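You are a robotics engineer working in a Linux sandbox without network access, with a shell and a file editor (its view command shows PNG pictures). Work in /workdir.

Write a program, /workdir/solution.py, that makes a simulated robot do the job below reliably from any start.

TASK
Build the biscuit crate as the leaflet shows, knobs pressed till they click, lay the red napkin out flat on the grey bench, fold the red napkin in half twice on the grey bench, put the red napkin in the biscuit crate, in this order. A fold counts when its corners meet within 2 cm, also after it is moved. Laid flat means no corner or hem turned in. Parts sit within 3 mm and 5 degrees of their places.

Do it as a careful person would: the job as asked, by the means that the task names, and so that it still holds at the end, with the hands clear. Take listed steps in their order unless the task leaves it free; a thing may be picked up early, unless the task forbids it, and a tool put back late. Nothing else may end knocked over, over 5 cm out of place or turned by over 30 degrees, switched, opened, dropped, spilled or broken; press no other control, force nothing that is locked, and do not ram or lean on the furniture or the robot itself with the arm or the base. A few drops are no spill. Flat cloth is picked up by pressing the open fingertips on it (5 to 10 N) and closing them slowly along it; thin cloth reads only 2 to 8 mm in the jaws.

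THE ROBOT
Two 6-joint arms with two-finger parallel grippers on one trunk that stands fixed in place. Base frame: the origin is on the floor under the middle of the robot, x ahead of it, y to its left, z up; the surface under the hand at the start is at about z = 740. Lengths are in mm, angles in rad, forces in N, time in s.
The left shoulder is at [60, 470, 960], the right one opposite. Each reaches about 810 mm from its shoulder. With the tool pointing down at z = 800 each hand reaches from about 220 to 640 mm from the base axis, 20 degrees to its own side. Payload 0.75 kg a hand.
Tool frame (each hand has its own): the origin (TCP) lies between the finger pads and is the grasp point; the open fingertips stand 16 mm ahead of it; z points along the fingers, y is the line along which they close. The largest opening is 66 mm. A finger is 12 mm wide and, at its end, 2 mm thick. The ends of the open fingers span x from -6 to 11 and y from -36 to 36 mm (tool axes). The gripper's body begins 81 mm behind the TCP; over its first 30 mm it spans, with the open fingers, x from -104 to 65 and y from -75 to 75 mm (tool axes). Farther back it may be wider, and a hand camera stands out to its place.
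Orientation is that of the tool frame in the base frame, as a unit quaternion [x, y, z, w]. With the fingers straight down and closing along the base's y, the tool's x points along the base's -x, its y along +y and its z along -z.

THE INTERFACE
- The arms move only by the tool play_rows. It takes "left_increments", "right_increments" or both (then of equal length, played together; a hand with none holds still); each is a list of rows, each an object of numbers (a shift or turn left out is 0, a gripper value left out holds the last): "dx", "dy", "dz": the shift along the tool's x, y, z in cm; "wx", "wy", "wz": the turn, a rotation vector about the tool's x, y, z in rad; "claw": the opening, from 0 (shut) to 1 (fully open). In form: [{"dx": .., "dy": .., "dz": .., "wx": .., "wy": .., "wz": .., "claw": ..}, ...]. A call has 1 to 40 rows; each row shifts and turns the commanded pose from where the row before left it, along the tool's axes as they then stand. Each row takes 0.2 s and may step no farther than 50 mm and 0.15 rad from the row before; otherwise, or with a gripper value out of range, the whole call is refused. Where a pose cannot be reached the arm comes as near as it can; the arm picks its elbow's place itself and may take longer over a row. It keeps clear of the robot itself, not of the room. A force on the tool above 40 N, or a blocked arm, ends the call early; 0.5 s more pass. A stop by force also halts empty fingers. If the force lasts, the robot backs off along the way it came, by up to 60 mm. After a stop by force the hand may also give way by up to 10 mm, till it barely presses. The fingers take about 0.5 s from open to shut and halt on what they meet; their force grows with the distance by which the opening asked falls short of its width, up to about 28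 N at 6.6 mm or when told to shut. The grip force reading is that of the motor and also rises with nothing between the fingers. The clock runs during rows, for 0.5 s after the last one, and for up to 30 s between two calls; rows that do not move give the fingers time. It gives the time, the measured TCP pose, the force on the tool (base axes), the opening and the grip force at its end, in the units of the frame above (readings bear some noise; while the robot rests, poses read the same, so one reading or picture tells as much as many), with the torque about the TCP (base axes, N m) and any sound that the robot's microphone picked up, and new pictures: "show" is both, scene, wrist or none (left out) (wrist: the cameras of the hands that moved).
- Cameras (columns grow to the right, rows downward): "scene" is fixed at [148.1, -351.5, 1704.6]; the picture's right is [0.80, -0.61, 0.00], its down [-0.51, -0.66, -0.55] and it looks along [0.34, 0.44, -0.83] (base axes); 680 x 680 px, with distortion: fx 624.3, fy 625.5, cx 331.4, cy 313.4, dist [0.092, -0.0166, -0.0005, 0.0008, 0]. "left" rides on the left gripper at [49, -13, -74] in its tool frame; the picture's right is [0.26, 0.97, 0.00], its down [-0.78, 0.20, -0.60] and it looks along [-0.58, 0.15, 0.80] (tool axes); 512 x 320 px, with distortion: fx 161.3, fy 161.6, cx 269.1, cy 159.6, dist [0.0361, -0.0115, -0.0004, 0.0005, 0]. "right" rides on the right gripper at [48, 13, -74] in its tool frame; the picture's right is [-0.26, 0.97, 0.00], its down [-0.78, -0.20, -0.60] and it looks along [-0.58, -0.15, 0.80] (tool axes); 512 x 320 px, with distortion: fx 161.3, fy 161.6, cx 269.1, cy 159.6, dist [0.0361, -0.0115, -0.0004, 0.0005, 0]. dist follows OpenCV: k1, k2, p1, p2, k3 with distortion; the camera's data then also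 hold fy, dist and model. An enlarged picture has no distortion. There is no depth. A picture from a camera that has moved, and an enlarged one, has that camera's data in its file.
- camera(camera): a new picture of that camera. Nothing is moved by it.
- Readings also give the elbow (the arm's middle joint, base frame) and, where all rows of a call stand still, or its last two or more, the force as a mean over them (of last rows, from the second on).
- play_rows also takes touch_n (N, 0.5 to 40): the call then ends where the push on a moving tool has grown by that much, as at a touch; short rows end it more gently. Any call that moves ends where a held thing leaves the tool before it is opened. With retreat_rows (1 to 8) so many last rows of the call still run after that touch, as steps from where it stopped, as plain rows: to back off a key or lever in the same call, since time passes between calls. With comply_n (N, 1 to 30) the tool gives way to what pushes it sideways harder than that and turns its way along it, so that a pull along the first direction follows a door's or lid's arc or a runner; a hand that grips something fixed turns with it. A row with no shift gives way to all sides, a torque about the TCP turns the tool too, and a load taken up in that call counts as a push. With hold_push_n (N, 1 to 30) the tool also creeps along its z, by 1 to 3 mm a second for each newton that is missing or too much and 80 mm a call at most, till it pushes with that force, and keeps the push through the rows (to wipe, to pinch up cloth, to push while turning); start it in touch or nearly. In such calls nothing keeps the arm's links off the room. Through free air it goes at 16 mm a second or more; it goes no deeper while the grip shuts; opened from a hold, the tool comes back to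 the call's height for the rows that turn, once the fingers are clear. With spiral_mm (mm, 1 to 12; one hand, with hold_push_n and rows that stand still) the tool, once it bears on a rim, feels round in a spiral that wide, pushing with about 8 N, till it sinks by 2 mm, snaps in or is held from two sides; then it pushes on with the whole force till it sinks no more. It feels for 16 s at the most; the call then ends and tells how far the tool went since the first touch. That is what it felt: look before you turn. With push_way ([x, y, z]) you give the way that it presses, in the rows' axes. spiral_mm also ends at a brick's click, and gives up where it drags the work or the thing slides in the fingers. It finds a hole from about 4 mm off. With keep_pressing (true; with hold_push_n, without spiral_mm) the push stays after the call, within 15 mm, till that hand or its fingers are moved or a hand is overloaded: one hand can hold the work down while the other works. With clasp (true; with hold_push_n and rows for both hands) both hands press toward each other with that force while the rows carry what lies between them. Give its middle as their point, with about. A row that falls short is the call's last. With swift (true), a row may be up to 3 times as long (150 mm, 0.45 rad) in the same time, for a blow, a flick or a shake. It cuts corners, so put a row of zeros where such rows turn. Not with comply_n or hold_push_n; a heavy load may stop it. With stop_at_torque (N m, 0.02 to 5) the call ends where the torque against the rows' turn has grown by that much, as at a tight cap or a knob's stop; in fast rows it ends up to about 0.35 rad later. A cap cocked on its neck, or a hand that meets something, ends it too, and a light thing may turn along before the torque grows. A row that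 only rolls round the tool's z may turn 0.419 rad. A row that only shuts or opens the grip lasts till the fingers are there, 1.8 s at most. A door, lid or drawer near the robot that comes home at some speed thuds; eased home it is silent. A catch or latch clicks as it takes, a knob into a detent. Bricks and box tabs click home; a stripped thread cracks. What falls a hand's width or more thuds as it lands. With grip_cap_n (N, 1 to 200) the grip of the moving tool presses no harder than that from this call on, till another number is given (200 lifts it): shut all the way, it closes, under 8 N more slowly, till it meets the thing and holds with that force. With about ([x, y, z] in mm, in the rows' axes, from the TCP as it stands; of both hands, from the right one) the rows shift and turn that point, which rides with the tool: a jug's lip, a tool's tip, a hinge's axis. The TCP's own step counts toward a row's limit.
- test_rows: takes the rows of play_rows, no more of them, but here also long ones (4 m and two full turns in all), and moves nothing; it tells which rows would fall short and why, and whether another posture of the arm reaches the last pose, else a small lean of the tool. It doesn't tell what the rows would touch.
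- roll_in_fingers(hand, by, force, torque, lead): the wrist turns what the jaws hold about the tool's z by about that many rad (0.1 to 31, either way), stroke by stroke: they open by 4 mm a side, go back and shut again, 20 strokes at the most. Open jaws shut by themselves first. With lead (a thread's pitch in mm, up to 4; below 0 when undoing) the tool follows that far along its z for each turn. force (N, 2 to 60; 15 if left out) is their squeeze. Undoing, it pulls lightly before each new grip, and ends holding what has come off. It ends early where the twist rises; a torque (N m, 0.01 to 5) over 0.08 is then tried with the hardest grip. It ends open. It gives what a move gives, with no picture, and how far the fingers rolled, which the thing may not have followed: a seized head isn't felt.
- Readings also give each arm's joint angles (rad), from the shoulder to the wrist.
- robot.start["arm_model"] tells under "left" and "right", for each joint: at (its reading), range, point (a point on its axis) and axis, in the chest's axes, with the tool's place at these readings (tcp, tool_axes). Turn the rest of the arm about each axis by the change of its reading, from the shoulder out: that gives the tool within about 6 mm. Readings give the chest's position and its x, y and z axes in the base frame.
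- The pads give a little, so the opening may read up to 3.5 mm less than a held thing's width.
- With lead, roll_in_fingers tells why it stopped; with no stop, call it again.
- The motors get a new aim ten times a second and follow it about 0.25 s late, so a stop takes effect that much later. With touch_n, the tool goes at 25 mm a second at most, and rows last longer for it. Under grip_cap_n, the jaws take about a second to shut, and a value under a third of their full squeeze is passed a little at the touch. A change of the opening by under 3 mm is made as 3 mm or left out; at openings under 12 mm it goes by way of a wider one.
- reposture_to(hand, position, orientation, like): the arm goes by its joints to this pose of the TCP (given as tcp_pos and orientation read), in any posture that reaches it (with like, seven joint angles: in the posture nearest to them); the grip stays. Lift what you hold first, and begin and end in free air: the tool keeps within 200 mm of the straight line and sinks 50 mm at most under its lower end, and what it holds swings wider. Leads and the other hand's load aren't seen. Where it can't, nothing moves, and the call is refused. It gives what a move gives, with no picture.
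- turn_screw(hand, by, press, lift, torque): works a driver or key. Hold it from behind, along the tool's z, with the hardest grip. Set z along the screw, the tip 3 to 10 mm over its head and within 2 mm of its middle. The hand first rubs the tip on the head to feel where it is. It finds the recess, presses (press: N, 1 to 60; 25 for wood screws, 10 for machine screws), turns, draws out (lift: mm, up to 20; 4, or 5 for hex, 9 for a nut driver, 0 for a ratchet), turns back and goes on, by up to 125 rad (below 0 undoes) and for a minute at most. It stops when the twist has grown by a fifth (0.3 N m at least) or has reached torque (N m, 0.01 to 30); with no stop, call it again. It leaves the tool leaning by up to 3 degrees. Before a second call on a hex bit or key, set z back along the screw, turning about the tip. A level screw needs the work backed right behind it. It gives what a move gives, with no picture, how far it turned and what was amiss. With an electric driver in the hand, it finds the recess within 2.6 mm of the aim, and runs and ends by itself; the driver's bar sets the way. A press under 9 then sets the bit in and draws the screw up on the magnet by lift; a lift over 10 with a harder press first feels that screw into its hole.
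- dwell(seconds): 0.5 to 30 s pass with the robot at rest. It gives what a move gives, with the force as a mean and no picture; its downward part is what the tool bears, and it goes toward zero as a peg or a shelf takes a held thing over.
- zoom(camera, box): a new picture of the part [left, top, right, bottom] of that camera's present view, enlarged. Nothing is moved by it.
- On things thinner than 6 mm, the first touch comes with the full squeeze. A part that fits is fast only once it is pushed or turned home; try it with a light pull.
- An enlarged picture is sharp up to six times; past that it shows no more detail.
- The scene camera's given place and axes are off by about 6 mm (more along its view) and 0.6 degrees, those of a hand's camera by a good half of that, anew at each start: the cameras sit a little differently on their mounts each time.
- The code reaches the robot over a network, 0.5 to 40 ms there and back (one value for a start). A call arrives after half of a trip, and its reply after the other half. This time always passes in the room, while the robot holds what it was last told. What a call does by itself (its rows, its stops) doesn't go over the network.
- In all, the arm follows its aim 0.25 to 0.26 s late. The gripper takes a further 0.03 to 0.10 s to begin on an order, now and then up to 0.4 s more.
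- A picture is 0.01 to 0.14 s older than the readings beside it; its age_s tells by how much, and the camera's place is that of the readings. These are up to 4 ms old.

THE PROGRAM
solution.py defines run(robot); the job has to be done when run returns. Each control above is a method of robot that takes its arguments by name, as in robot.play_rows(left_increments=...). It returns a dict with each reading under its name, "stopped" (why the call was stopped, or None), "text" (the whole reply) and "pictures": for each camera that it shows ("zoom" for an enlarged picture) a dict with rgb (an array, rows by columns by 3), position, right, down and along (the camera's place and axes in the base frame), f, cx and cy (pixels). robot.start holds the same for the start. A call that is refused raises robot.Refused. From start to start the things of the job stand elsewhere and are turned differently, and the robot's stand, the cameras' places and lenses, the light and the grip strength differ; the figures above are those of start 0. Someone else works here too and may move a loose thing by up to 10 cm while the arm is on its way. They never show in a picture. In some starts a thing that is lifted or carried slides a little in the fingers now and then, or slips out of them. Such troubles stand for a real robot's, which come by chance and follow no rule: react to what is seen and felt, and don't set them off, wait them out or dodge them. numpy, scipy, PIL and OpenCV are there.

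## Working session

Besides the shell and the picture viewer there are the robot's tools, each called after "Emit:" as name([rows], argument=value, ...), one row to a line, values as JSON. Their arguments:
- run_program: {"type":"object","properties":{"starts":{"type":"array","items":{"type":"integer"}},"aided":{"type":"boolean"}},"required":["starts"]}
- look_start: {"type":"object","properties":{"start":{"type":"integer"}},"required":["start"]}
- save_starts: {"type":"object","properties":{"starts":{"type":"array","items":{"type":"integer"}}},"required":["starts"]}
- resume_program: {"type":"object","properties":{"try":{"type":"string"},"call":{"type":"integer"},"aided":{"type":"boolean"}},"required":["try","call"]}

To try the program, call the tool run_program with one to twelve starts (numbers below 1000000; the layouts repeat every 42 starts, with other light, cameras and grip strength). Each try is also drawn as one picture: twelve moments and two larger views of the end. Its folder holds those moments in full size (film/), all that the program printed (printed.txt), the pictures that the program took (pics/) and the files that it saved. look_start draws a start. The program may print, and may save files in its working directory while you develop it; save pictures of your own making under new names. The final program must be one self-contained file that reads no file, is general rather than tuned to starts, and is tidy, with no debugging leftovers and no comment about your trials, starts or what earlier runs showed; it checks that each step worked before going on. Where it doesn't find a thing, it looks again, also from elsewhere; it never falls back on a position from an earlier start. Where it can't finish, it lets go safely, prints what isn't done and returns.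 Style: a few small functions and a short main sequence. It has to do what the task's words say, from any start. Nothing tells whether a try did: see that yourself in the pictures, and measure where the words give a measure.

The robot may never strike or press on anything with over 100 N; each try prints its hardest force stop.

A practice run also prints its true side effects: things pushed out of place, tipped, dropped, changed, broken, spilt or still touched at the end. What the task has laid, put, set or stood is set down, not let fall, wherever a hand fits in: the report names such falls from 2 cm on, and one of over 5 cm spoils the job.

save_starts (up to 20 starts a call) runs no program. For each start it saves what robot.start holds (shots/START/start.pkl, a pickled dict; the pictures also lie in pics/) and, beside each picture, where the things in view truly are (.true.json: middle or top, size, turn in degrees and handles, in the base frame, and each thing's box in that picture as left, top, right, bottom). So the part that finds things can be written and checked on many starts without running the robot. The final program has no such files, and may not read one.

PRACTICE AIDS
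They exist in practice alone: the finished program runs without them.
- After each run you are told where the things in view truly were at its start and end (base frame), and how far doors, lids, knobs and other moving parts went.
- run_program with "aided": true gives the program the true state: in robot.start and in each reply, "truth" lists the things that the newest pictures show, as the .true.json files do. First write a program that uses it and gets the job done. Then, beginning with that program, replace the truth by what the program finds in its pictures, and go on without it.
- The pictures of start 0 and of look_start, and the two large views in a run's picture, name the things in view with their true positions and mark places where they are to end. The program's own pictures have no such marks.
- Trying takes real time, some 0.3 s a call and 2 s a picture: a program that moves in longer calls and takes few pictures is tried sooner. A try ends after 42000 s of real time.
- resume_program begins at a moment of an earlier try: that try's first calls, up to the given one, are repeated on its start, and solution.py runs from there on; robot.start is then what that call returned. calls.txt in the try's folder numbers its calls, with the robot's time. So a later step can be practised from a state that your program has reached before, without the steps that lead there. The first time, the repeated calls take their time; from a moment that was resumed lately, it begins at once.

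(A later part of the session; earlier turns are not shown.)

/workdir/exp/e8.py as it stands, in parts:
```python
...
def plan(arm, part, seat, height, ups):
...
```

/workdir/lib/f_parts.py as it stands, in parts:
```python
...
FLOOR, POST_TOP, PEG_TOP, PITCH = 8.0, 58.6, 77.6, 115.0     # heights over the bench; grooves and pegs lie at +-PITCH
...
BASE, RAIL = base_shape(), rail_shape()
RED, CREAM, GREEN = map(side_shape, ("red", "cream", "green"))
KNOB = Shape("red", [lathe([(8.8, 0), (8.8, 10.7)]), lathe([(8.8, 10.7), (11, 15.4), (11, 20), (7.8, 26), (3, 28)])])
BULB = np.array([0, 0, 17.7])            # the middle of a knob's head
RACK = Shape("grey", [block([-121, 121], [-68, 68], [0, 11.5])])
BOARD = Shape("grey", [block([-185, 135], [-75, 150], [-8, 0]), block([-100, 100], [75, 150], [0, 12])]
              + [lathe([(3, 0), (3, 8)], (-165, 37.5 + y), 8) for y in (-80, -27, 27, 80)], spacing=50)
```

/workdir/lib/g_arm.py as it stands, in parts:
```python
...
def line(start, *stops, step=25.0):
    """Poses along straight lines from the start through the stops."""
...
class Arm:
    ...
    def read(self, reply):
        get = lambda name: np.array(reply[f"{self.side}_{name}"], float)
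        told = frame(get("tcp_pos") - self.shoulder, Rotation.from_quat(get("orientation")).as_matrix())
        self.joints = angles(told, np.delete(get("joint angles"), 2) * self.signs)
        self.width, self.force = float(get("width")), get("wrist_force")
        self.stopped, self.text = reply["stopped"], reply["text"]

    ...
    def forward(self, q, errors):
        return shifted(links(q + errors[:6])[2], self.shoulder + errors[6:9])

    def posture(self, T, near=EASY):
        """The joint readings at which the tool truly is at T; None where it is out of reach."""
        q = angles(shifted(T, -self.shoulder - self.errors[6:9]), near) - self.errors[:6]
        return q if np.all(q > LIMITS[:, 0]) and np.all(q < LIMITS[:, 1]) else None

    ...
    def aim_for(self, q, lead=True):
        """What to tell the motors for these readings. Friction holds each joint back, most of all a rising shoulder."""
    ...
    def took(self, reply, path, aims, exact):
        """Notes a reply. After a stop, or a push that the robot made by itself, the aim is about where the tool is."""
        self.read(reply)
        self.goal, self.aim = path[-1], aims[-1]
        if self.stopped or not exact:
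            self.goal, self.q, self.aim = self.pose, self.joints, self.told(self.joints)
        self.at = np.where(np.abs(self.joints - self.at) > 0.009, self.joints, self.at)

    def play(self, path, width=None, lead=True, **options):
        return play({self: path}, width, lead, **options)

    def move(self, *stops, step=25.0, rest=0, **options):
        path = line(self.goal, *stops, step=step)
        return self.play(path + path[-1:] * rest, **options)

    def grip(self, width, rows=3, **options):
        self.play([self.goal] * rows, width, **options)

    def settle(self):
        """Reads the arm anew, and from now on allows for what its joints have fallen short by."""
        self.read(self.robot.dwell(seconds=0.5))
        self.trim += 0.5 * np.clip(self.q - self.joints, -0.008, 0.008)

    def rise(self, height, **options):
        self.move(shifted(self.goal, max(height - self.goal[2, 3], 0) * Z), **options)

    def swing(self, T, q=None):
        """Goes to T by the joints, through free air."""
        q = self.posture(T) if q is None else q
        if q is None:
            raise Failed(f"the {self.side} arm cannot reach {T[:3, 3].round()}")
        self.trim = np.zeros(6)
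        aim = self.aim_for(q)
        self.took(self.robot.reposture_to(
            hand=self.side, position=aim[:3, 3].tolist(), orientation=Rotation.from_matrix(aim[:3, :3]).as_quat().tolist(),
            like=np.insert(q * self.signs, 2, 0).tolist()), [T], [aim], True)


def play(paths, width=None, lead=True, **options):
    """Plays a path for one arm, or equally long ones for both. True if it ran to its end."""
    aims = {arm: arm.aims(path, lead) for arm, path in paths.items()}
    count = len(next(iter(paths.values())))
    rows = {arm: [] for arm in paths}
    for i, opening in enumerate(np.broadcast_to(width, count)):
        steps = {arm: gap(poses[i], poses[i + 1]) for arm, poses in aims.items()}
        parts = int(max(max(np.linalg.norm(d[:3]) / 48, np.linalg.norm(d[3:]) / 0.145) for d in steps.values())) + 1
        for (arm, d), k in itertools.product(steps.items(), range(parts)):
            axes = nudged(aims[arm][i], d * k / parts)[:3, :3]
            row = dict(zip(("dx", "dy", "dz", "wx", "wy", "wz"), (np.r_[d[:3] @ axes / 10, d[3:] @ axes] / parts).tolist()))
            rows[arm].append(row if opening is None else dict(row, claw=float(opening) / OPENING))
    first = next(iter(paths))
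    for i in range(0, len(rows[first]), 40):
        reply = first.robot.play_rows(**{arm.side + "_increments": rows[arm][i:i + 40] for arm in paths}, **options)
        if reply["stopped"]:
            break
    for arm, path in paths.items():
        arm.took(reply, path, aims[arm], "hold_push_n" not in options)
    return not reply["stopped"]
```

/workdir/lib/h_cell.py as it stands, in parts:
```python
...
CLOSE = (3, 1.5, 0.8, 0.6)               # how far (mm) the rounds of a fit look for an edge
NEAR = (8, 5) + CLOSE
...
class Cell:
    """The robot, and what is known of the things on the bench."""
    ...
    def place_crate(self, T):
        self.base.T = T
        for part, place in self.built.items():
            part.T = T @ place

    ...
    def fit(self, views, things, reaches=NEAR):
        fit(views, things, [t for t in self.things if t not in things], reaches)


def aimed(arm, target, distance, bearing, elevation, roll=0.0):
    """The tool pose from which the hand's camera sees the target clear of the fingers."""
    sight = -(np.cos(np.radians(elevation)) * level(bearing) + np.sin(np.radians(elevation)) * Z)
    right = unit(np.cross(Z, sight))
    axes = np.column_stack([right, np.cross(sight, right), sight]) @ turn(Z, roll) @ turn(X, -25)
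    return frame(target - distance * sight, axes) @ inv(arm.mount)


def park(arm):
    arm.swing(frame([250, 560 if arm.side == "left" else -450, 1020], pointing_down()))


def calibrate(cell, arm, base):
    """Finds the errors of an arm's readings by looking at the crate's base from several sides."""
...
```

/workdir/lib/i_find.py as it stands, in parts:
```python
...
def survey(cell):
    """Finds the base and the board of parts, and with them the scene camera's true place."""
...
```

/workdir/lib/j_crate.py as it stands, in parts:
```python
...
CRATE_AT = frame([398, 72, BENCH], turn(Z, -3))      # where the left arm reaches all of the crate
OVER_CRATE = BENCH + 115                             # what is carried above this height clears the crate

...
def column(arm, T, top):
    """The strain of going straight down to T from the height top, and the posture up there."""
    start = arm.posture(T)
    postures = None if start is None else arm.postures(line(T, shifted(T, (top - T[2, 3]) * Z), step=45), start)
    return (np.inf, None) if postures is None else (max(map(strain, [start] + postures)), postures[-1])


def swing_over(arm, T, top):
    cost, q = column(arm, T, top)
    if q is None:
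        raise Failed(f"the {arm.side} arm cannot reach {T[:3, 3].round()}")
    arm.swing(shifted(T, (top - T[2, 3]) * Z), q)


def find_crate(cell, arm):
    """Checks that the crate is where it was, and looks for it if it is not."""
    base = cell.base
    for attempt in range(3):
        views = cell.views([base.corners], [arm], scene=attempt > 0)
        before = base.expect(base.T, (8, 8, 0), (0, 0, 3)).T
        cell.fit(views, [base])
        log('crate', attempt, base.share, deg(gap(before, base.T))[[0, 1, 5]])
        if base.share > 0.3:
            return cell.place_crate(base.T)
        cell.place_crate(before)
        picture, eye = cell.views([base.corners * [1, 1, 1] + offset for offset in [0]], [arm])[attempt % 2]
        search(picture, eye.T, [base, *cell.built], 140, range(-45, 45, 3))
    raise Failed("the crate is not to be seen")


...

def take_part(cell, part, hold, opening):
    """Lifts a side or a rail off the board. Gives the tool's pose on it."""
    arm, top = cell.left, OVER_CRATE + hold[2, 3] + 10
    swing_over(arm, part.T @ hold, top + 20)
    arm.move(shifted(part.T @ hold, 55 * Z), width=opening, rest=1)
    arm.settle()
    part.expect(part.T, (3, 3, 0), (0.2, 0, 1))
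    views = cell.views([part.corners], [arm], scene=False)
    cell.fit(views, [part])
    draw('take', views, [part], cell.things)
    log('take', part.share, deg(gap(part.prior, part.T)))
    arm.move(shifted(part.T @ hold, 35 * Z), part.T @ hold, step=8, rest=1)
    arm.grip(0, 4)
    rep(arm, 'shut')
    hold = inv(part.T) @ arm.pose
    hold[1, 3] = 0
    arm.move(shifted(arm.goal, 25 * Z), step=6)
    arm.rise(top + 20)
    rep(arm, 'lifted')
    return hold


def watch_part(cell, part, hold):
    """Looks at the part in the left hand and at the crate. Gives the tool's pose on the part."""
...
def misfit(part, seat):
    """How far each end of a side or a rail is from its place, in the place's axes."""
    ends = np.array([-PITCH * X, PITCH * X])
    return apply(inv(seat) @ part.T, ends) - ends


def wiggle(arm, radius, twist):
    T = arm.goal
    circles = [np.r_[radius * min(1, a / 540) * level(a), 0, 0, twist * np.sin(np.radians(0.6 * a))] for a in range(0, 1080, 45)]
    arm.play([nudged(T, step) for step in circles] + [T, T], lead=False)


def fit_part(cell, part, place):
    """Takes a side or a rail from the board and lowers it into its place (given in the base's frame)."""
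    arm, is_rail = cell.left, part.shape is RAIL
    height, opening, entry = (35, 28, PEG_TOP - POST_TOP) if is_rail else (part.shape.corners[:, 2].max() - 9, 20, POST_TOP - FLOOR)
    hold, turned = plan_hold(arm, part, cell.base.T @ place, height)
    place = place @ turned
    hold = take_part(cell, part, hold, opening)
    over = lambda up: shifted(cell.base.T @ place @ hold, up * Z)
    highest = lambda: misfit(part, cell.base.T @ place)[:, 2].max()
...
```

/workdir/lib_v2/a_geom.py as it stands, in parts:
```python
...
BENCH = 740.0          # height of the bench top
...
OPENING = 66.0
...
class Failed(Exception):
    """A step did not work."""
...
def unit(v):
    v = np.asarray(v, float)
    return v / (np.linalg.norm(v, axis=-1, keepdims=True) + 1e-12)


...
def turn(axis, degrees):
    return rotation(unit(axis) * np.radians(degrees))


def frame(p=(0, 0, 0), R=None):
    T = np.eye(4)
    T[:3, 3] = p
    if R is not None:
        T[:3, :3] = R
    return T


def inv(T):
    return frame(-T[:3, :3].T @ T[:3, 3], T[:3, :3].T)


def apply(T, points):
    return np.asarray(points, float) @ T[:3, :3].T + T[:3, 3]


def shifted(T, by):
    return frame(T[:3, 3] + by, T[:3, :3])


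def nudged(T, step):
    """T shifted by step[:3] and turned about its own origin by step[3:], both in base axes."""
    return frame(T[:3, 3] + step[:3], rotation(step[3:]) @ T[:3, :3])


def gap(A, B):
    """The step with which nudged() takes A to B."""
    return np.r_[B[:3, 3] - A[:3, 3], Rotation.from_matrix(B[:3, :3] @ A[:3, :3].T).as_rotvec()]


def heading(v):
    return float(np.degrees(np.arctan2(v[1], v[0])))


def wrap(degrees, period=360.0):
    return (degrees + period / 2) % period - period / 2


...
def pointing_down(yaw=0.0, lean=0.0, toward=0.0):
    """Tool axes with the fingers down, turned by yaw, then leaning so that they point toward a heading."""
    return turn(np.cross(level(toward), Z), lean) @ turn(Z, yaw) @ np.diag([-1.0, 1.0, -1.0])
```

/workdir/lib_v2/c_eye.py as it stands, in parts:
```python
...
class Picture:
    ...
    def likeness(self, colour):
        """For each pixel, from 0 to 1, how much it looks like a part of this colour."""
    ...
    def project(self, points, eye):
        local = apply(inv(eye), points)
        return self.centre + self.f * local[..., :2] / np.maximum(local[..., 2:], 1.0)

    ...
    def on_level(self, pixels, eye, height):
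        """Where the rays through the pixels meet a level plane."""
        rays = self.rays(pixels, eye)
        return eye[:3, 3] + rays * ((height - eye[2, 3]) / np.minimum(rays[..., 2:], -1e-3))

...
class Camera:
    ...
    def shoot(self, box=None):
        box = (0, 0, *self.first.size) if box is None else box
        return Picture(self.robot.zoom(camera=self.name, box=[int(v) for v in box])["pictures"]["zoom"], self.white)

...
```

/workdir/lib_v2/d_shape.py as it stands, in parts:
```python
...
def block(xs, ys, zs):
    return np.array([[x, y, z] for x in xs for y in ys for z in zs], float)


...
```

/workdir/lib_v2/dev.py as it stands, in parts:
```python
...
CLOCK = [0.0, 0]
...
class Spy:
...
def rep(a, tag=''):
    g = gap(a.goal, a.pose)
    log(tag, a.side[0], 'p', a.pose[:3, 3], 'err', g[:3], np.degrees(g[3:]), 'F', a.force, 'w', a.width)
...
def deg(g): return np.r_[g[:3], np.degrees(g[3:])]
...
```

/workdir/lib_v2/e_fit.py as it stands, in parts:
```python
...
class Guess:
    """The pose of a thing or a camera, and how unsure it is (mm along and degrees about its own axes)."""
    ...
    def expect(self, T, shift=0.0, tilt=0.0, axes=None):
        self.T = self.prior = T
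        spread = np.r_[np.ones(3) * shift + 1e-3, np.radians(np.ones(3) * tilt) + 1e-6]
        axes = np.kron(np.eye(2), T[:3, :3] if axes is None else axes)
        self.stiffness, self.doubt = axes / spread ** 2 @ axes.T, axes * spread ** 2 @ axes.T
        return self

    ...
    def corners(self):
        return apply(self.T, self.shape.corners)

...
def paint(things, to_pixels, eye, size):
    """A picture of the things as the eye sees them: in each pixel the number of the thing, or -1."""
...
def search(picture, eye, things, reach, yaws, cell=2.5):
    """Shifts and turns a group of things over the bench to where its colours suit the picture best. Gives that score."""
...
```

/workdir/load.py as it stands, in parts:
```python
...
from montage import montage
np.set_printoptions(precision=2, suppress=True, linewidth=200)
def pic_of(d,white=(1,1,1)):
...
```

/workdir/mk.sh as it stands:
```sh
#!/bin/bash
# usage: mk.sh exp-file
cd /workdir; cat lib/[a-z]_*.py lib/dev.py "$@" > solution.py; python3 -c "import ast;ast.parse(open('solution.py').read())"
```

```bash
cd /workdir && python3 - <<'E'
p='lib/g_arm.py'; s=open(p).read()
a=s.index('    def swing(self'); b=s.index('def play(paths')
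s=s[:a]+'''    def swing(self, T, q=None, splits=2):
        """Goes to T by the joints, through free air; in stages where the robot finds no way at once."""
        q = self.posture(T) if q is None else q
        if q is None:
            raise Failed(f"the {self.side} arm cannot reach {T[:3, 3].round()}")
        self.trim = np.zeros(6)
        aim = self.aim_for(q)
        try:
            self.took(self.robot.reposture_to(
                hand=self.side, position=aim[:3, 3].tolist(), orientation=Rotation.from_matrix(aim[:3, :3]).as_quat().tolist(),
                like=np.insert(q * self.signs, 2, 0).tolist()), [T], [aim], True)
        except self.robot.Refused:
            log('   REFUSED swing', self.side, self.joints, q)
            if not splits:
                raise Failed(f"the {self.side} arm finds no way to {T[:3, 3].round()}")
            self.at, middle = self.joints, (self.joints + q) / 2 - [0, 0.12, 0, 0, 0, 0]
            self.swing(self.forward(middle, self.errors), middle, splits - 1)
            self.swing(T, q, splits - 1)


'''+s[b:]
s=s.replace('''    def rise(self''','''    def relax(self, rows=2):
        """Stops pushing on whatever the tool touches."""
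        self.play(line(self.goal, self.pose, step=6) + [self.pose] * rows, lead=False)

    def press(self, newtons, rows=8, **options):
        """Presses straight down. Gives the robot's account of it."""
        self.play([self.goal] * rows, hold_push_n=newtons, push_way=(-Z @ self.aim[:3, :3]).tolist(), **options)
        return self.text

    def rise(self''')
open(p,'w').write(s)

p='lib/j_crate.py'; s=open(p).read()
a=s.index('def find_crate'); b=s.index('def take_part')
s=s[:a]+'''def grip_height(part):
    return 35.0 if part.shape is RAIL else part.shape.corners[:, 2].max() - 9


def wall_holds(part):
    """The ways to hold a side or a rail in its middle, leaning along it, each with a cost."""
    return [((lean / 18) ** 2, frame(grip_height(part) * Z, turn(Y, lean) @ pointing_down(flip)) @ frame(-3 * X))
            for flip in (0, 180) for lean in range(-40, 41, 5)]


def cheapest(arm, ways):
    """Of ways (cost, tool pose at the start, at the end, ...), the one that is easiest for the arm."""
    def effort(way):
        (a, first), (b, last) = (column(arm, T, max(CARRY, T[2, 3] + 50)) for T in way[1:3])
        return way[0] + a + b + (0.3 * np.abs(first - last).max() if np.isfinite(a + b) else 0)
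    cost, best = min(((effort(way), way) for way in ways), key=lambda pair: pair[0])
    log('plan', cost, best[0])
    if not np.isfinite(cost):
        raise Failed(f"a part of the crate is out of the {arm.side} arm's reach")
    return best


def watch_from(cell, bearing):
    cell.right.swing(aimed(cell.right, cell.base.T[:3, 3] + 40 * Z, 400, bearing, 36))


def find_crate(cell):
    """Checks that the crate is where it was, and looks for it if it is not."""
    base, right = cell.base, cell.right
    for attempt in range(4):
        before = base.expect(base.T, (8, 8, 0), (0, 0, 3)).T
        cell.fit(cell.views([base.corners], [right] + [cell.left] * (attempt > 1), scene=attempt > 0), [base], (12,) + NEAR)
        log('crate', attempt, base.share, deg(gap(before, base.T))[[0, 1, 5]])
        if base.share > 0.3:
            return cell.place_crate(base.T)
        cell.place_crate(before)
        picture, eye = (right.camera.shoot(), right.eye(right.joints)) if attempt == 1 else (cell.scene.shoot(), cell.scene_eye)
        search(picture, eye, [base, *cell.built], 140, range(-45, 45, 3))
    raise Failed("the crate is not to be seen")


def crate_holds(cell):
    """Where the crate, as far as it is built, can be held to draw it along."""
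    if not cell.built:
        return [(0, frame([-PITCH, y, 45], pointing_down(yaw))) for y in (-PITCH, PITCH) for yaw in (0, 90, -90)]
    tops = {tuple(place[:2, 3]): (part, place) for part, place in cell.built.items() if part.shape is not KNOB}
    return [(cost, place @ hold) for part, place in tops.values() for cost, hold in wall_holds(part)]


def move_crate(cell, arm, goal):
    """Draws the crate over the bench, going past the goal by as much as it lags."""
    base = cell.base
    arrived = lambda: np.all(np.abs(gap(base.T, goal)[[0, 1, 5]]) < [9, 9, 0.1])
    for _ in range(4):
        log('move', deg(gap(base.T, goal))[[0, 1, 5]])
        if arrived():
            return
        hold = cheapest(arm, [(cost, base.T @ hold, goal @ hold, hold) for cost, hold in crate_holds(cell)])[3]
        swing_over(arm, base.T @ hold, CARRY + 15)
        arm.move(shifted(base.T @ hold, 60 * Z), width=46, rest=1)
        before = base.T
        find_crate(cell)
        if np.linalg.norm(gap(before, base.T)[:3]) < 8:
            arm.move(base.T @ hold, step=8, rest=1)
            arm.grip(0, 4)
            rep(arm, 'post')
            for _ in range(4 if arm.width > 3 else 0):
                start = arm.goal @ inv(hold)
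                arm.play([T @ hold for T in line(start, nudged(start, gap(base.T, goal) * [1, 1, 0, 0, 0, 1]), step=5)])
                cell.place_crate(frame((arm.pose @ inv(hold))[:3, 3] * [1, 1, 0] + BENCH * Z, goal[:3, :3]))
                find_crate(cell)
                log('  dragged', deg(gap(base.T, goal))[[0, 1, 5]], arm.force)
                if arrived():
                    break
            arm.relax()
            arm.grip(46)
        arm.rise(CARRY + 15)
        find_crate(cell)
    raise Failed("the crate does not come to where it is needed")


'''+s[b:]
s=s.replace('''OVER_CRATE = BENCH + 115                             # what is carried above this height clears the crate''','''CARRY = BENCH + 165                                  # with the tool this high, what it carries clears the crate''')
s=s.replace('''    arm, top = cell.left, OVER_CRATE + hold[2, 3] + 10
    swing_over(arm, part.T @ hold, top + 20)''','''    arm = cell.left
    swing_over(arm, part.T @ hold, CARRY)''').replace('arm.rise(top + 20)','arm.rise(CARRY + 25)')
a=s.index('def fit_part')
s=s[:a]+'''def fit_part(cell, part, place, bearing):
    """Takes a side or a rail from the board and lowers it into its place (given in the base's frame)."""
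    arm = cell.left
    opening, entry = (28, PEG_TOP - POST_TOP) if part.shape is RAIL else (20, POST_TOP - FLOOR)
    places = (place, place @ frame(R=turn(Z, 180)))
    hold, place = cheapest(arm, [(cost, part.T @ hold, cell.base.T @ p @ hold, hold, p) for cost, hold in wall_holds(part) for p in places])[3:]
    hold = take_part(cell, part, hold, opening)
    watch_from(cell, bearing)
    over = lambda up: shifted(cell.base.T @ place @ hold, up * Z)
    highest = lambda: misfit(part, cell.base.T @ place)[:, 2].max()
    swing_over(arm, over(0), max(CARRY, over(PEG_TOP - place[2, 3] + 35)[2, 3]))
    for attempt in range(5):
        for up, step in ((PEG_TOP - place[2, 3] + 14, 8), (entry + 6, 4)):
            arm.move(over(arm.goal[2, 3] - over(0)[2, 3] - 5), over(up), step=step, rest=1)
            arm.settle()
            hold = watch_part(cell, part, hold)
            log('   misfit', up, misfit(part, cell.base.T @ place).ravel())
        arm.move(over(entry + 4), over(entry - 10), step=2, rest=2)
        hold = watch_part(cell, part, hold)
        log('   misfit in', misfit(part, cell.base.T @ place).ravel())
        if highest() > entry - 4.5:
            wiggle(arm, 2.5, 0.01)
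            hold = watch_part(cell, part, hold)
            log('   misfit wiggled', misfit(part, cell.base.T @ place).ravel())
        if highest() <= entry - 4.5:
            arm.move(over(entry - 13), over(-4), step=4, rest=2)
            hold = watch_part(cell, part, hold)
            log('   misfit down', misfit(part, cell.base.T @ place).ravel())
            if highest() < 2.5:
                break
        arm.rise(over(PEG_TOP - place[2, 3] + 35)[2, 3], step=6)
    else:
        raise Failed("a side or a rail does not go into its place")
    arm.relax(1)
    arm.grip(opening + 4)
    arm.rise(CARRY)
    cell.built[part] = place
    cell.place_crate(cell.base.T)


def build_walls(cell, parts):
    green, cream, red, other_green, rail, other_rail = parts
    for part, x, y in ((cream, 1, 0), (red, -1, 0), (green, 0, 1), (other_green, 0, -1), (rail, 0, 1), (other_rail, 0, -1)):
        log('== part', part.shape.colour, x, y)
        place = frame([x * PITCH, y * PITCH, POST_TOP if part.shape is RAIL else FLOOR], turn(Z, 90 * x))
        fit_part(cell, part, place, -70 if x < 0 else -110)
'''
open(p,'w').write(s)
E
cat > lib/k_knobs.py <<'E'


# ---------------------------------------------------------------- knobs

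PINCH = np.array([3.0, 0, 10.5])         # where a knob's head lies between the fingertips
PEG_OUT = PEG_TOP - POST_TOP - 8         # how far a peg stands out of its rail


def hand_points(opening):
    """Points all over the hand, in tool axes; the body is made a little larger than it is."""
    boxes = (((-26, 26), (-79, 79), (-98, -70)), ((20, 69), (-35, 35), (-95, -64)),
             ((-122, -22), (-28, 28), (-140, -88)), ((-45, 45), (-45, 45), (-250, -98)))
    points = [block(*[np.linspace(a, b, (b - a) // 9 + 2) for a, b in box]) for box in boxes]
    for z in np.r_[17:-10:-3, -10:-70:-8]:
        back, front, thick = (np.interp(z, [-45, -25, 0, 17], v) for v in ([-28, -20, -9, -1.5], [30, 24, 15, 9], [27, 22, 10, 2]))
        ys = opening / 2 + np.linspace(0, thick, 4)
        points.append(block(np.linspace(back, front, 6), np.r_[ys, -ys], [z]))
    return np.vstack(points)


def relief(things):
    """A function that tells how far points stay above the bench and the things on it."""
    heights = np.full((1800, 1200), BENCH, np.float32)
    for points in sorted((apply(t.T, v) for t in things for v in t.shape.vertices), key=lambda p: p[:, 2].max()):
        cv2.fillConvexPoly(heights, cv2.convexHull((points[:, :2] + [0, 900]).round().astype(np.int32)), points[:, 2].max())
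    heights = cv2.dilate(heights, np.ones((3, 3)))
    return lambda p: (p[:, 2] - heights[(p[:, 1] + 900).astype(int), p[:, 0].astype(int).clip(0)]).min()


def knob_at(head, tilt, toward):
    """The pose of a knob with its head at a point, tipped by tilt toward a heading."""
    return frame(head, turn(Z, toward) @ turn(Y, tilt)) @ frame(-BULB)


def match_knob(views, place, cell=0.7, half=42):
    """The rough pose of a knob near a place: its outline is tried in all attitudes on the red in each picture."""
    span, patches = (np.arange(-half, half) + 0.5) * cell, []
    for picture, eye in views:
        sight = unit(place - eye.T[:3, 3])
        axes = np.array([unit(np.cross(sight, X)), unit(np.cross(sight, np.cross(sight, X)))])
        at = picture.project(place + span[None, :, None] * axes[0] + span[:, None, None] * axes[1], eye.T) - 0.5
        sign = (2 * picture.likeness("red") - 1) * (1 - picture.likeness("robot"))
        patches.append((axes, cv2.remap(sign, at.astype(np.float32), None, cv2.INTER_LINEAR)))
    trials = []
    for tilt, toward in [(0, 0)] + list(itertools.product((82, 102, 125, 163), range(0, 360, 12))):
        T, score, offsets = knob_at(np.zeros(3), tilt, toward), -8.0 * (tilt > 90), []
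        for axes, sign in patches:
            outline = np.zeros((60, 60), np.float32)
            for vertices in KNOB.vertices:
                cv2.fillConvexPoly(outline, cv2.convexHull(((apply(T, vertices) @ axes.T / cell + 29.5) * 8).astype(np.int32)), 1, shift=3)
            _, top, _, corner = cv2.minMaxLoc(cv2.matchTemplate(sign, outline, cv2.TM_CCORR))
            score, offsets = score + top, offsets + list((np.array(corner) + 30 - half) * cell)
        trials.append((score, offsets, T))
    _, offsets, T = max(trials, key=lambda trial: trial[0])
    rows = np.vstack([axes for axes, _ in patches] + [0.15 * Z])
    return shifted(T, place + np.linalg.lstsq(rows, offsets + [0], rcond=None)[0])


def red_spots(cell, picture, eye):
    """The places of the small red patches on the bench that belong to nothing known."""
    known = [thing for thing in cell.built if thing.shape.colour in ("red", "cream")]
    taken = paint(known, lambda p: picture.project(p, eye), eye, tuple(picture.size)) >= 0
    mask = (picture.likeness("red") > 0.5) & ~ndimage.binary_dilation(taken, iterations=4)
    _, _, stats, middles = cv2.connectedComponentsWithStats(mask.astype(np.uint8))
    places = picture.on_level(middles[1:], eye, BENCH + 16)
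    areas = stats[1:, 4] * (apply(inv(eye), places)[:, 2] / picture.f) ** 2
    return [p for p, area in zip(places, areas) if 90 < area < 1500 and 230 < p[0] < 640 and p[1] > cell.base.T[1, 3] - 150]


def find_knobs(cell, wanted):
    """The loose knobs, seen from the left hand and the scene camera; from further sides while some are missing."""
    arm, knobs = cell.left, []
    middle = apply(cell.rack.T, [-130, 10, 0])
    for target, bearing, elevation in ((middle, 95, 62), (middle - 150 * Y, 120, 75), (middle + 80 * X, 170, 70)):
        arm.swing(aimed(arm, target, 300, bearing, elevation, wrap(heading(arm.shoulder - target) - bearing) * 0.0))
        arm.grip(OPENING, 1)
        wide = cell.views([target + block([-200, 250], [-330, 250], [0])], [arm])
        for place in [p for picture, eye in wide for p in red_spots(cell, picture, eye.T)]:
            if len(knobs) < wanted and all(np.linalg.norm(apply(k.T, 14 * Z) - place) > 17 for k in knobs):
                views = cell.views([place + block([-22, 22], [-22, 22], [0])], [arm])
                knob = Guess(match_knob(views, place), KNOB, 3, (10, 10, 0))
                fit(views, [knob], cell.things + knobs, CLOSE)
                draw('knob', views, [knob], cell.things + knobs)
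                log('knob', place, knob.share, apply(knob.T, 14 * Z), 'tilt', np.degrees(np.arccos(knob.T[2, 2])), heading(knob.T[:, 2]))
                if knob.share > 0.25 and all(np.linalg.norm(apply(k.T, BULB) - apply(knob.T, BULB)) > 14 for k in knobs):
                    knobs.append(knob)
        if len(knobs) == wanted:
            break
    return knobs


def knob_hold(lean, flip, spin):
    return frame(BULB, turn(Z, spin) @ turn(Y, lean) @ pointing_down(flip)) @ frame(-PINCH)


def knob_holds(arm, T, things):
    """For each slant of the fingers to a knob's axis, the easiest way for the hand to have a knob at T: (cost, tool pose)."""
    T = knob_at(apply(T, BULB), np.degrees(np.arccos(np.clip(T[2, 2], -1, 1))), heading(T[:, 2]))
    hand, room_over, best = hand_points(32), relief(things), {}
    for lean, flip, spin in itertools.product(range(0, 180, 6), (0, 180), range(0, 360, 15)):
        pose = T @ knob_hold(lean, flip, spin)
        slant = np.degrees(np.arccos(np.clip(-pose[2, 2], -1, 1)))
        if slant < 68 and abs(pose[2, 1]) < 0.45 and (room := room_over(apply(pose, hand))) > 0:
            cost = (slant / 35) ** 2 + 8 * pose[2, 1] ** 2 + 1.5 / (room + 0.5) + column(arm, pose, CARRY)[0]
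            if cost < best.get((lean, flip), (np.inf,))[0]:
                best[lean, flip] = cost, pose
    return best


def plan_knob(cell, knobs, seats):
    """The easiest move of any of the knobs to any of the seats: cost, knob, tool pose on it, and the knob's pose at the end."""
    things = cell.things + [Guess(cell.rack.T, BOARD)]
    ends = [knob_holds(cell.left, seat, things) for seat in seats]
    plans = [(np.inf, None, None, None, None)]
    for knob in knobs:
        for key, (cost, pose) in knob_holds(cell.left, knob.T, things + [k for k in knobs if k is not knob]).items():
            hold = knob_hold(*key, 0)
            plans += [(cost + end[key][0], knob, pose, hold, end[key][1] @ inv(hold)) for end in ends if key in end]
    return min(plans, key=lambda plan: plan[0])


def take_knob(cell, knob, pose):
    """Picks a knob up with the tool at this pose. False if it was not there, or did not stay in the fingers."""
    arm = cell.left
    swing_over(arm, pose, CARRY)
    arm.move(shifted(pose, 32 * Z), width=32, step=15, rest=1)
    arm.settle()
    views = cell.views([knob.corners], [arm], scene=False)
    head = apply(knob.expect(knob.T, 3, (6, 6, 0)).T, BULB)
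    cell.fit(views, [knob], (5,) + CLOSE)
    draw('pick', views, [knob], cell.things)
    log('pick', knob.share, apply(knob.T, BULB) - head, deg(gap(knob.prior, knob.T))[3:], 'tool', pose[:3, 2], pose[:3, 0])
    if knob.share > 0.2:
        arm.move(shifted(pose, apply(knob.T, BULB) - head + 20 * Z), shifted(pose, apply(knob.T, BULB) - head), step=5, rest=2)
        rep(arm, 'at')
        arm.grip(0, 6)
        rep(arm, 'shut')
        arm.move(shifted(arm.goal, 20 * Z), step=6)
    arm.rise(CARRY)
    rep(arm, 'lifted')
    return knob.share > 0.2 and 15 < arm.width < 26


def watch_knob(cell, knob, hold, seat):
    """Looks at the knob in the left hand and at its peg. Gives the tool's pose on the knob."""
    arm = cell.left
    arm.read(cell.robot.dwell(seconds=0.5))
    if arm.width < 12:
        raise Failed("a knob has slipped out of the fingers")
    knob.expect(arm.pose @ inv(hold), 2.5, (7, 7, 0))
    rail = min((t for t in cell.built if t.shape is RAIL), key=lambda t: np.linalg.norm(t.T[:3, 3] - seat[:3, 3]))
    anchors = [Guess(cell.base.T, BASE), Guess(rail.T, RAIL, (0.3, 0.3, 0.2), 0.1)]
    views = cell.views([np.vstack([knob.corners, seat[:3, 3] + block([-14, 14], [-14, 14], [-12])])], cell.arms, scene=False, trust=2)
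    fit(views, [knob] + anchors, [t for t in cell.built if t is not rail], (5,) + CLOSE)
    draw('peg', views, [knob] + anchors, [t for t in cell.built if t is not rail])
    log('  peg', knob.share, [round(a.share, 2) for a in anchors], 'moved', deg(gap(knob.prior, knob.T)), 'off', knob.T[:3, 3] - seat[:3, 3], 'axis', np.degrees(knob.T[:2, 2]), 'err', gap(arm.goal, arm.pose)[:3], 'F', arm.force)
    return inv(knob.T) @ arm.pose


def push_on(cell, knob, hold, seat):
    """Sets the knob in the left hand on its peg and presses it till it clicks."""
    arm = cell.left
    over = lambda up: shifted(seat @ hold, up * Z)
    height = lambda: knob.T[2, 3] - seat[2, 3]
    swing_over(arm, over(0), CARRY)
    for attempt in range(5):
        for up, step in ((PEG_OUT + 14, 8), (PEG_OUT + 5, 3)):
            arm.move(over(arm.goal[2, 3] - over(0)[2, 3] - 3), over(up), step=step, rest=1)
            arm.settle()
            hold = watch_knob(cell, knob, hold, seat)
        arm.move(over(PEG_OUT + 3), over(PEG_OUT - 8), step=1.5, rest=2)
        watch_knob(cell, knob, hold, seat)
        if height() > PEG_OUT - 2.5:
            wiggle(arm, 3, 0)
            watch_knob(cell, knob, hold, seat)
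        if height() <= PEG_OUT - 2.5:
            text = arm.press(30, 15)
            log('PRESS', [l for l in text.split('\n') if 'right_' not in l and 'chest' not in l])
            watch_knob(cell, knob, hold, seat)
            break
        arm.rise(over(PEG_OUT + 35)[2, 3], step=6)
    else:
        raise Failed("a knob does not go on its peg")
    arm.grip(32)
    rep(arm, 'opened')
    arm.rise(CARRY)


def lay_knob(cell, hold, rest):
    arm = cell.left
    swing_over(arm, rest @ hold, CARRY)
    arm.move(shifted(rest @ hold, 20 * Z), step=15)
    arm.move(shifted(rest @ hold, -2 * Z), step=4, rest=2)
    arm.play([arm.goal] * 6, np.linspace(22, 34, 6))
    arm.rise(CARRY, step=15)


def fit_knobs(cell):
    pegs = [frame([x, y, POST_TOP + 8]) for x in (-PITCH, PITCH) for y in (-PITCH, PITCH)]
    rest = cell.rack.T @ knob_at([-85, 17.5, 22], 82, 180)
    for _ in range(12):
        if not pegs:
            return
        log('== knob', len(pegs))
        knobs = find_knobs(cell, len(pegs))
        find_crate(cell)
        cost, knob, pose, hold, seat = plan_knob(cell, knobs, [cell.base.T @ peg for peg in pegs])
        log('plan', cost)
        if cost > 9:
            cost, knob, pose, hold, seat = plan_knob(cell, knobs, [rest])
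            log('plan rest', cost)
            if knob is None:
                raise Failed("no knob can be taken")
            if take_knob(cell, knob, pose):
                lay_knob(cell, hold, seat)
        elif take_knob(cell, knob, pose):
            log('seat', seat[:3, 3], 'tool', (seat @ hold)[:3, 2], (seat @ hold)[:3, 0])
            push_on(cell, knob, hold, seat)
            cell.built[knob] = pegs.pop(int(np.argmin([np.linalg.norm(apply(cell.base.T, peg[:3, 3]) - seat[:3, 3]) for peg in pegs])))
            cell.things.append(knob)
    raise Failed("not all knobs are on")
E
cat >> lib/dev.py <<'E'
def checkpoint(cell, name):
    import copy
    r = cell.robot
    for o in (cell, cell.scene, *cell.arms, *[a.camera for a in cell.arms]): o.robot = None
    shapes = {id(globals()[n]): n for n in ('BASE', 'RAIL', 'RED', 'CREAM', 'GREEN', 'KNOB', 'RACK')}
    state = dict(call=CLOCK[1], scene_eye=cell.scene_eye, things=[(t.T, shapes[id(t.shape)], cell.built.get(t)) for t in cell.things],
                 arms=[{k: v for k, v in a.__dict__.items() if k not in ('camera', 'robot', 'holding')} for a in cell.arms], start=r.start)
    for o in (cell, cell.scene, *cell.arms, *[a.camera for a in cell.arms]): o.robot = r
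    pickle.dump(state, open(name + '.pkl', 'wb')); log('CHECKPOINT', name)
def restore(robot, path):
    state = pickle.load(open(path, 'rb'))
    robot.start = state['start']; CLOCK[1] = state['call']
    cell = Cell(robot); cell.scene_eye = state['scene_eye']
    for a, d in zip(cell.arms, state['arms']): a.__dict__.update(d)
    for T, n, place in state['things']:
        t = Guess(T, globals()[n]); cell.things.append(t)
        if place is not None: cell.built[t] = place
        if n == 'BASE': cell.base = t
        if n == 'RACK': cell.rack = t
    return cell
E
cat > exp/e9.py <<'E'


def run(robot):
    robot = Spy(robot)
    cell = Cell(robot); L, R = cell.arms
    park(R); park(L)
    parts = survey(cell)
    calibrate(cell, L, cell.base); park(L); calibrate(cell, R, cell.base)
    try:
        watch_from(cell, -110)
        move_crate(cell, L, CRATE_AT)
        build_walls(cell, parts)
        checkpoint(cell, 'walls')
        fit_knobs(cell)
    except Failed as e:
        log('FAILED', e); print('FAILED', e); return
    park(L)
    checkpoint(cell, 'knobs')
E
cat > t15.py <<'E'
from load import *
log=lambda *a: None
draw=log
for s in (3,7,20,29,36,22):
    st=pickle.load(open(f'shots/{s}/start.pkl','rb'))
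    class Rb: start=st
    cell=Cell(Rb); L=cell.left
    tr=json.load(open(f'shots/{s}/pics/000_scene.true.json'))['things']
    cream=[t for t in tr if t['name']=='cream arched side'][0]
    cell.rack=Guess(frame(cream['centre'][:2]+[748],turn(Z,cream['yaw']))@frame(17.5*Y),RACK)
    cell.base=Guess(CRATE_AT,BASE)
    for sh,x,y in ((CREAM,1,0),(RED,-1,0),(GREEN,0,1),(GREEN,0,-1),(RAIL,0,1),(RAIL,0,-1)):
        cell.built[Guess(np.eye(4),sh)]=frame([x*PITCH,y*PITCH,POST_TOP if sh is RAIL else FLOOR],turn(Z,90*x))
    cell.place_crate(CRATE_AT); cell.things=[cell.base,cell.rack,*cell.built]
    middle=apply(cell.rack.T,[-130,10,0])
    print(s,[L.posture(aimed(L,t,300,b,e)) for t,b,e in ((middle, 95, 62), (middle - 150 * Y, 120, 75), (middle + 80 * X, 170, 70))])
    things=cell.things+[Guess(cell.rack.T,BOARD)]
    t0=time.time()
    if s==3:
        ends=[knob_holds(L,CRATE_AT@frame([x,y,POST_TOP+8]),things) for x in (-PITCH,PITCH) for y in (-PITCH,PITCH)]
        for e in ends: print({k:round(v[0],1) for k,v in sorted(e.items())})
        rest=cell.rack.T@knob_at([-85,17.5,22],82,180)
        print('rest',{k:round(v[0],1) for k,v in sorted(knob_holds(L,rest,things).items())})
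        print(time.time()-t0)
        for p in ([280,400,751],[320,300,759],[300,520,751]):
          for h in range(0,360,45):
            H=knob_holds(L,knob_at(p,82,h),[cell.base,*cell.built]+([Guess(cell.rack.T,BOARD),cell.rack] if p[2]>755 else []))
            print(p,h,[min([(round(v[0]+e[k][0],1),k) for k,v in H.items() if k in e]+[(99,)]) for e in ends])
E
sed -i 's/np.set_printoptions(precision=2, suppress=True, linewidth=200)/np.set_printoptions(precision=2, suppress=True, linewidth=200, legacy="1.25")/' load.py; python3 t15.py
```

```text
3 [array([ 0.08, -0.2 ,  2.17, -0.31,  1.18,  1.94]), array([-0.7 ,  0.02,  1.86, -0.02,  1.21,  0.61]), array([-0.31, -0.11,  2.03,  0.02,  1.08,  0.11])]
{(0, 0): 0.6, (0, 180): 0.6, (6, 0): 0.3, (6, 180): 0.2, (12, 0): 0.4, (12, 180): 0.3, (18, 0): 0.5, (18, 180): 0.4, (24, 0): 0.7, (24, 180): 0.6, (30, 0): 1.0, (30, 180): 1.0, (36, 0): 1.3, (36, 180): 1.3, (42, 0): 1.7, (42, 180): 1.7, (48, 0): 2.1, (48, 180): 2.2, (54, 0): 2.6, (54, 180): 2.7, (60, 0): 3.1, (60, 180): 3.2, (66, 0): 3.8, (66, 180): 3.8}
{(0, 0): 0.1, (0, 180): 0.1, (6, 0): 0.2, (6, 180): 0.2, (12, 0): 0.2, (12, 180): 0.3, (18, 0): 0.4, (18, 180): 0.4, (24, 0): 0.6, (24, 180): 0.7, (30, 0): 0.9, (30, 180): 1.0, (36, 0): 1.2, (36, 180): 1.3, (42, 0): 1.6, (42, 180): 1.8, (48, 0): 2.0, (48, 180): 2.1, (54, 0): 2.5, (54, 180): 2.6, (60, 0): 3.1, (60, 180): 3.2, (66, 0): 3.7, (66, 180): 3.8}
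{(30, 0): 5.5, (30, 180): 4.3, (36, 0): 2.3, (36, 180): 1.8, (42, 0): 2.1, (42, 180): 1.8, (48, 0): 2.3, (48, 180): 2.3, (54, 0): 2.8, (54, 180): 4.8, (60, 0): 3.9}
{(0, 0): 0.3, (0, 180): 0.3, (6, 0): 0.3, (6, 180): 0.2, (12, 0): 0.4, (12, 180): 0.3, (18, 0): 0.6, (18, 180): 0.4, (24, 0): 0.8, (24, 180): 0.6, (30, 0): 1.0, (30, 180): 1.0, (36, 0): 1.3, (36, 180): 1.4, (42, 0): 1.7, (42, 180): 1.8, (48, 0): 2.2, (48, 180): 2.2, (54, 0): 2.6, (54, 180): 2.7, (60, 0): 3.3, (60, 180): 3.2, (66, 180): 3.8}
rest {(24, 0): 4.1, (30, 0): 3.2, (36, 0): 3.4, (36, 180): 3.1, (60, 0): 3.0, (60, 180): 3.0, (66, 0): 2.1, (66, 180): 2.3, (72, 0): 1.0, (72, 180): 1.9, (78, 0): 0.4, (78, 180): 2.3, (84, 0): 0.4, (84, 180): 2.8, (90, 0): 0.5, (96, 0): 0.6, (102, 0): 0.8, (108, 0): 1.0, (114, 0): 1.3, (120, 0): 1.7}
1.3543787002563477
[280, 400, 751] 0 [(3.4, (42, 180)), (3.5, (42, 180)), (3.6, (42, 180)), (3.5, (42, 180))]
[280, 400, 751] 45 [(3.5, (42, 180)), (3.5, (42, 180)), (3.6, (42, 180)), (3.5, (42, 180))]
[280, 400, 751] 90 [(3.5, (42, 180)), (3.6, (42, 180)), (3.6, (42, 180)), (3.6, (42, 180))]
[280, 400, 751] 135 [(6.1, (48, 0)), (6.0, (48, 0)), (6.2, (48, 0)), (6.1, (48, 0))]
[280, 400, 751] 180 [(99,), (99,), (99,), (99,)]
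[280, 400, 751] 225 [(3.5, (42, 180)), (3.6, (42, 180)), (3.7, (42, 180)), (3.6, (42, 180))]
[280, 400, 751] 270 [(3.5, (42, 180)), (3.5, (42, 180)), (3.6, (42, 180)), (3.6, (42, 180))]
[280, 400, 751] 315 [(3.4, (42, 180)), (3.5, (42, 180)), (3.6, (42, 180)), (3.5, (42, 180))]
[320, 300, 759] 0 [(3.6, (48, 180)), (3.5, (48, 180)), (3.7, (48, 180)), (3.6, (48, 180))]
[320, 300, 759] 45 [(99,), (99,), (99,), (99,)]
[320, 300, 759] 90 [(3.5, (42, 180)), (3.6, (42, 180)), (3.7, (42, 180)), (3.6, (42, 180))]
[320, 300, 759] 135 [(5.7, (30, 0)), (5.6, (30, 0)), (10.3, (30, 0)), (5.8, (30, 0))]
[320, 300, 759] 180 [(3.6, (42, 180)), (3.6, (36, 0)), (3.7, (42, 180)), (3.6, (42, 180))]
[320, 300, 759] 225 [(99,), (99,), (99,), (99,)]
[320, 300, 759] 270 [(4.0, (60, 180)), (4.0, (60, 180)), (5.1, (60, 0)), (4.0, (60, 180))]
[320, 300, 759] 315 [(99,), (99,), (99,), (99,)]
[300, 520, 751] 0 [(3.4, (42, 180)), (3.5, (42, 180)), (3.6, (42, 180)), (3.5, (42, 180))]
[300, 520, 751] 45 [(3.4, (42, 180)), (3.5, (42, 180)), (3.6, (42, 180)), (3.5, (42, 180))]
[300, 520, 751] 90 [(3.5, (42, 180)), (3.5, (42, 180)), (3.6, (42, 180)), (3.6, (42, 180))]
[300, 520, 751] 135 [(3.5, (42, 180)), (3.6, (42, 180)), (3.7, (42, 180)), (3.6, (42, 180))]
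[300, 520, 751] 180 [(99,), (99,), (99,), (99,)]
[300, 520, 751] 225 [(5.1, (48, 0)), (5.1, (48, 0)), (5.2, (48, 180)), (5.2, (48, 0))]
[300, 520, 751] 270 [(3.5, (42, 180)), (3.6, (42, 180)), (3.6, (42, 180)), (3.6, (42, 180))]
[300, 520, 751] 315 [(3.5, (42, 180)), (3.5, (42, 180)), (3.6, (42, 180)), (3.5, (42, 180))]
7 [array([ 0.06, -0.13,  2.1 , -0.31,  1.18,  1.92]), array([-0.67,  0.08,  1.79, -0.02,  1.22,  0.64]), array([-0.29, -0.03,  1.94,  0.02,  1.09,  0.13])]
20 [array([ 0.06, -0.21,  2.18, -0.31,  1.18,  1.93]), array([-0.72,  0.02,  1.86, -0.02,  1.2 ,  0.6 ]), array([-0.32, -0.11,  2.03,  0.02,  1.08,  0.1 ])]
29 [array([ 0.07, -0.2 ,  2.17, -0.31,  1.18,  1.94]), array([-0.7 ,  0.02,  1.86, -0.02,  1.2 ,  0.61]), array([-0.31, -0.11,  2.02,  0.02,  1.08,  0.11])]
36 [array([ 0.07, -0.2 ,  2.18, -0.31,  1.18,  1.94]), array([-0.71,  0.02,  1.86, -0.02,  1.2 ,  0.61]), array([-0.31, -0.11,  2.02,  0.03,  1.08,  0.11])]
22 [array([ 0.17, -0.19,  2.16, -0.3 ,  1.21,  2.02]), array([-0.64, -0.03,  1.92, -0.02,  1.2 ,  0.67]), array([-0.23, -0.12,  2.04,  0.01,  1.08,  0.2 ])]
```

```bash
cd /workdir && sed -i 's/, wrap(heading(arm.shoulder - target) - bearing) \* 0.0))/))/' lib/k_knobs.py && ./mk.sh exp/e9.py
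```

```text
(no output)
```

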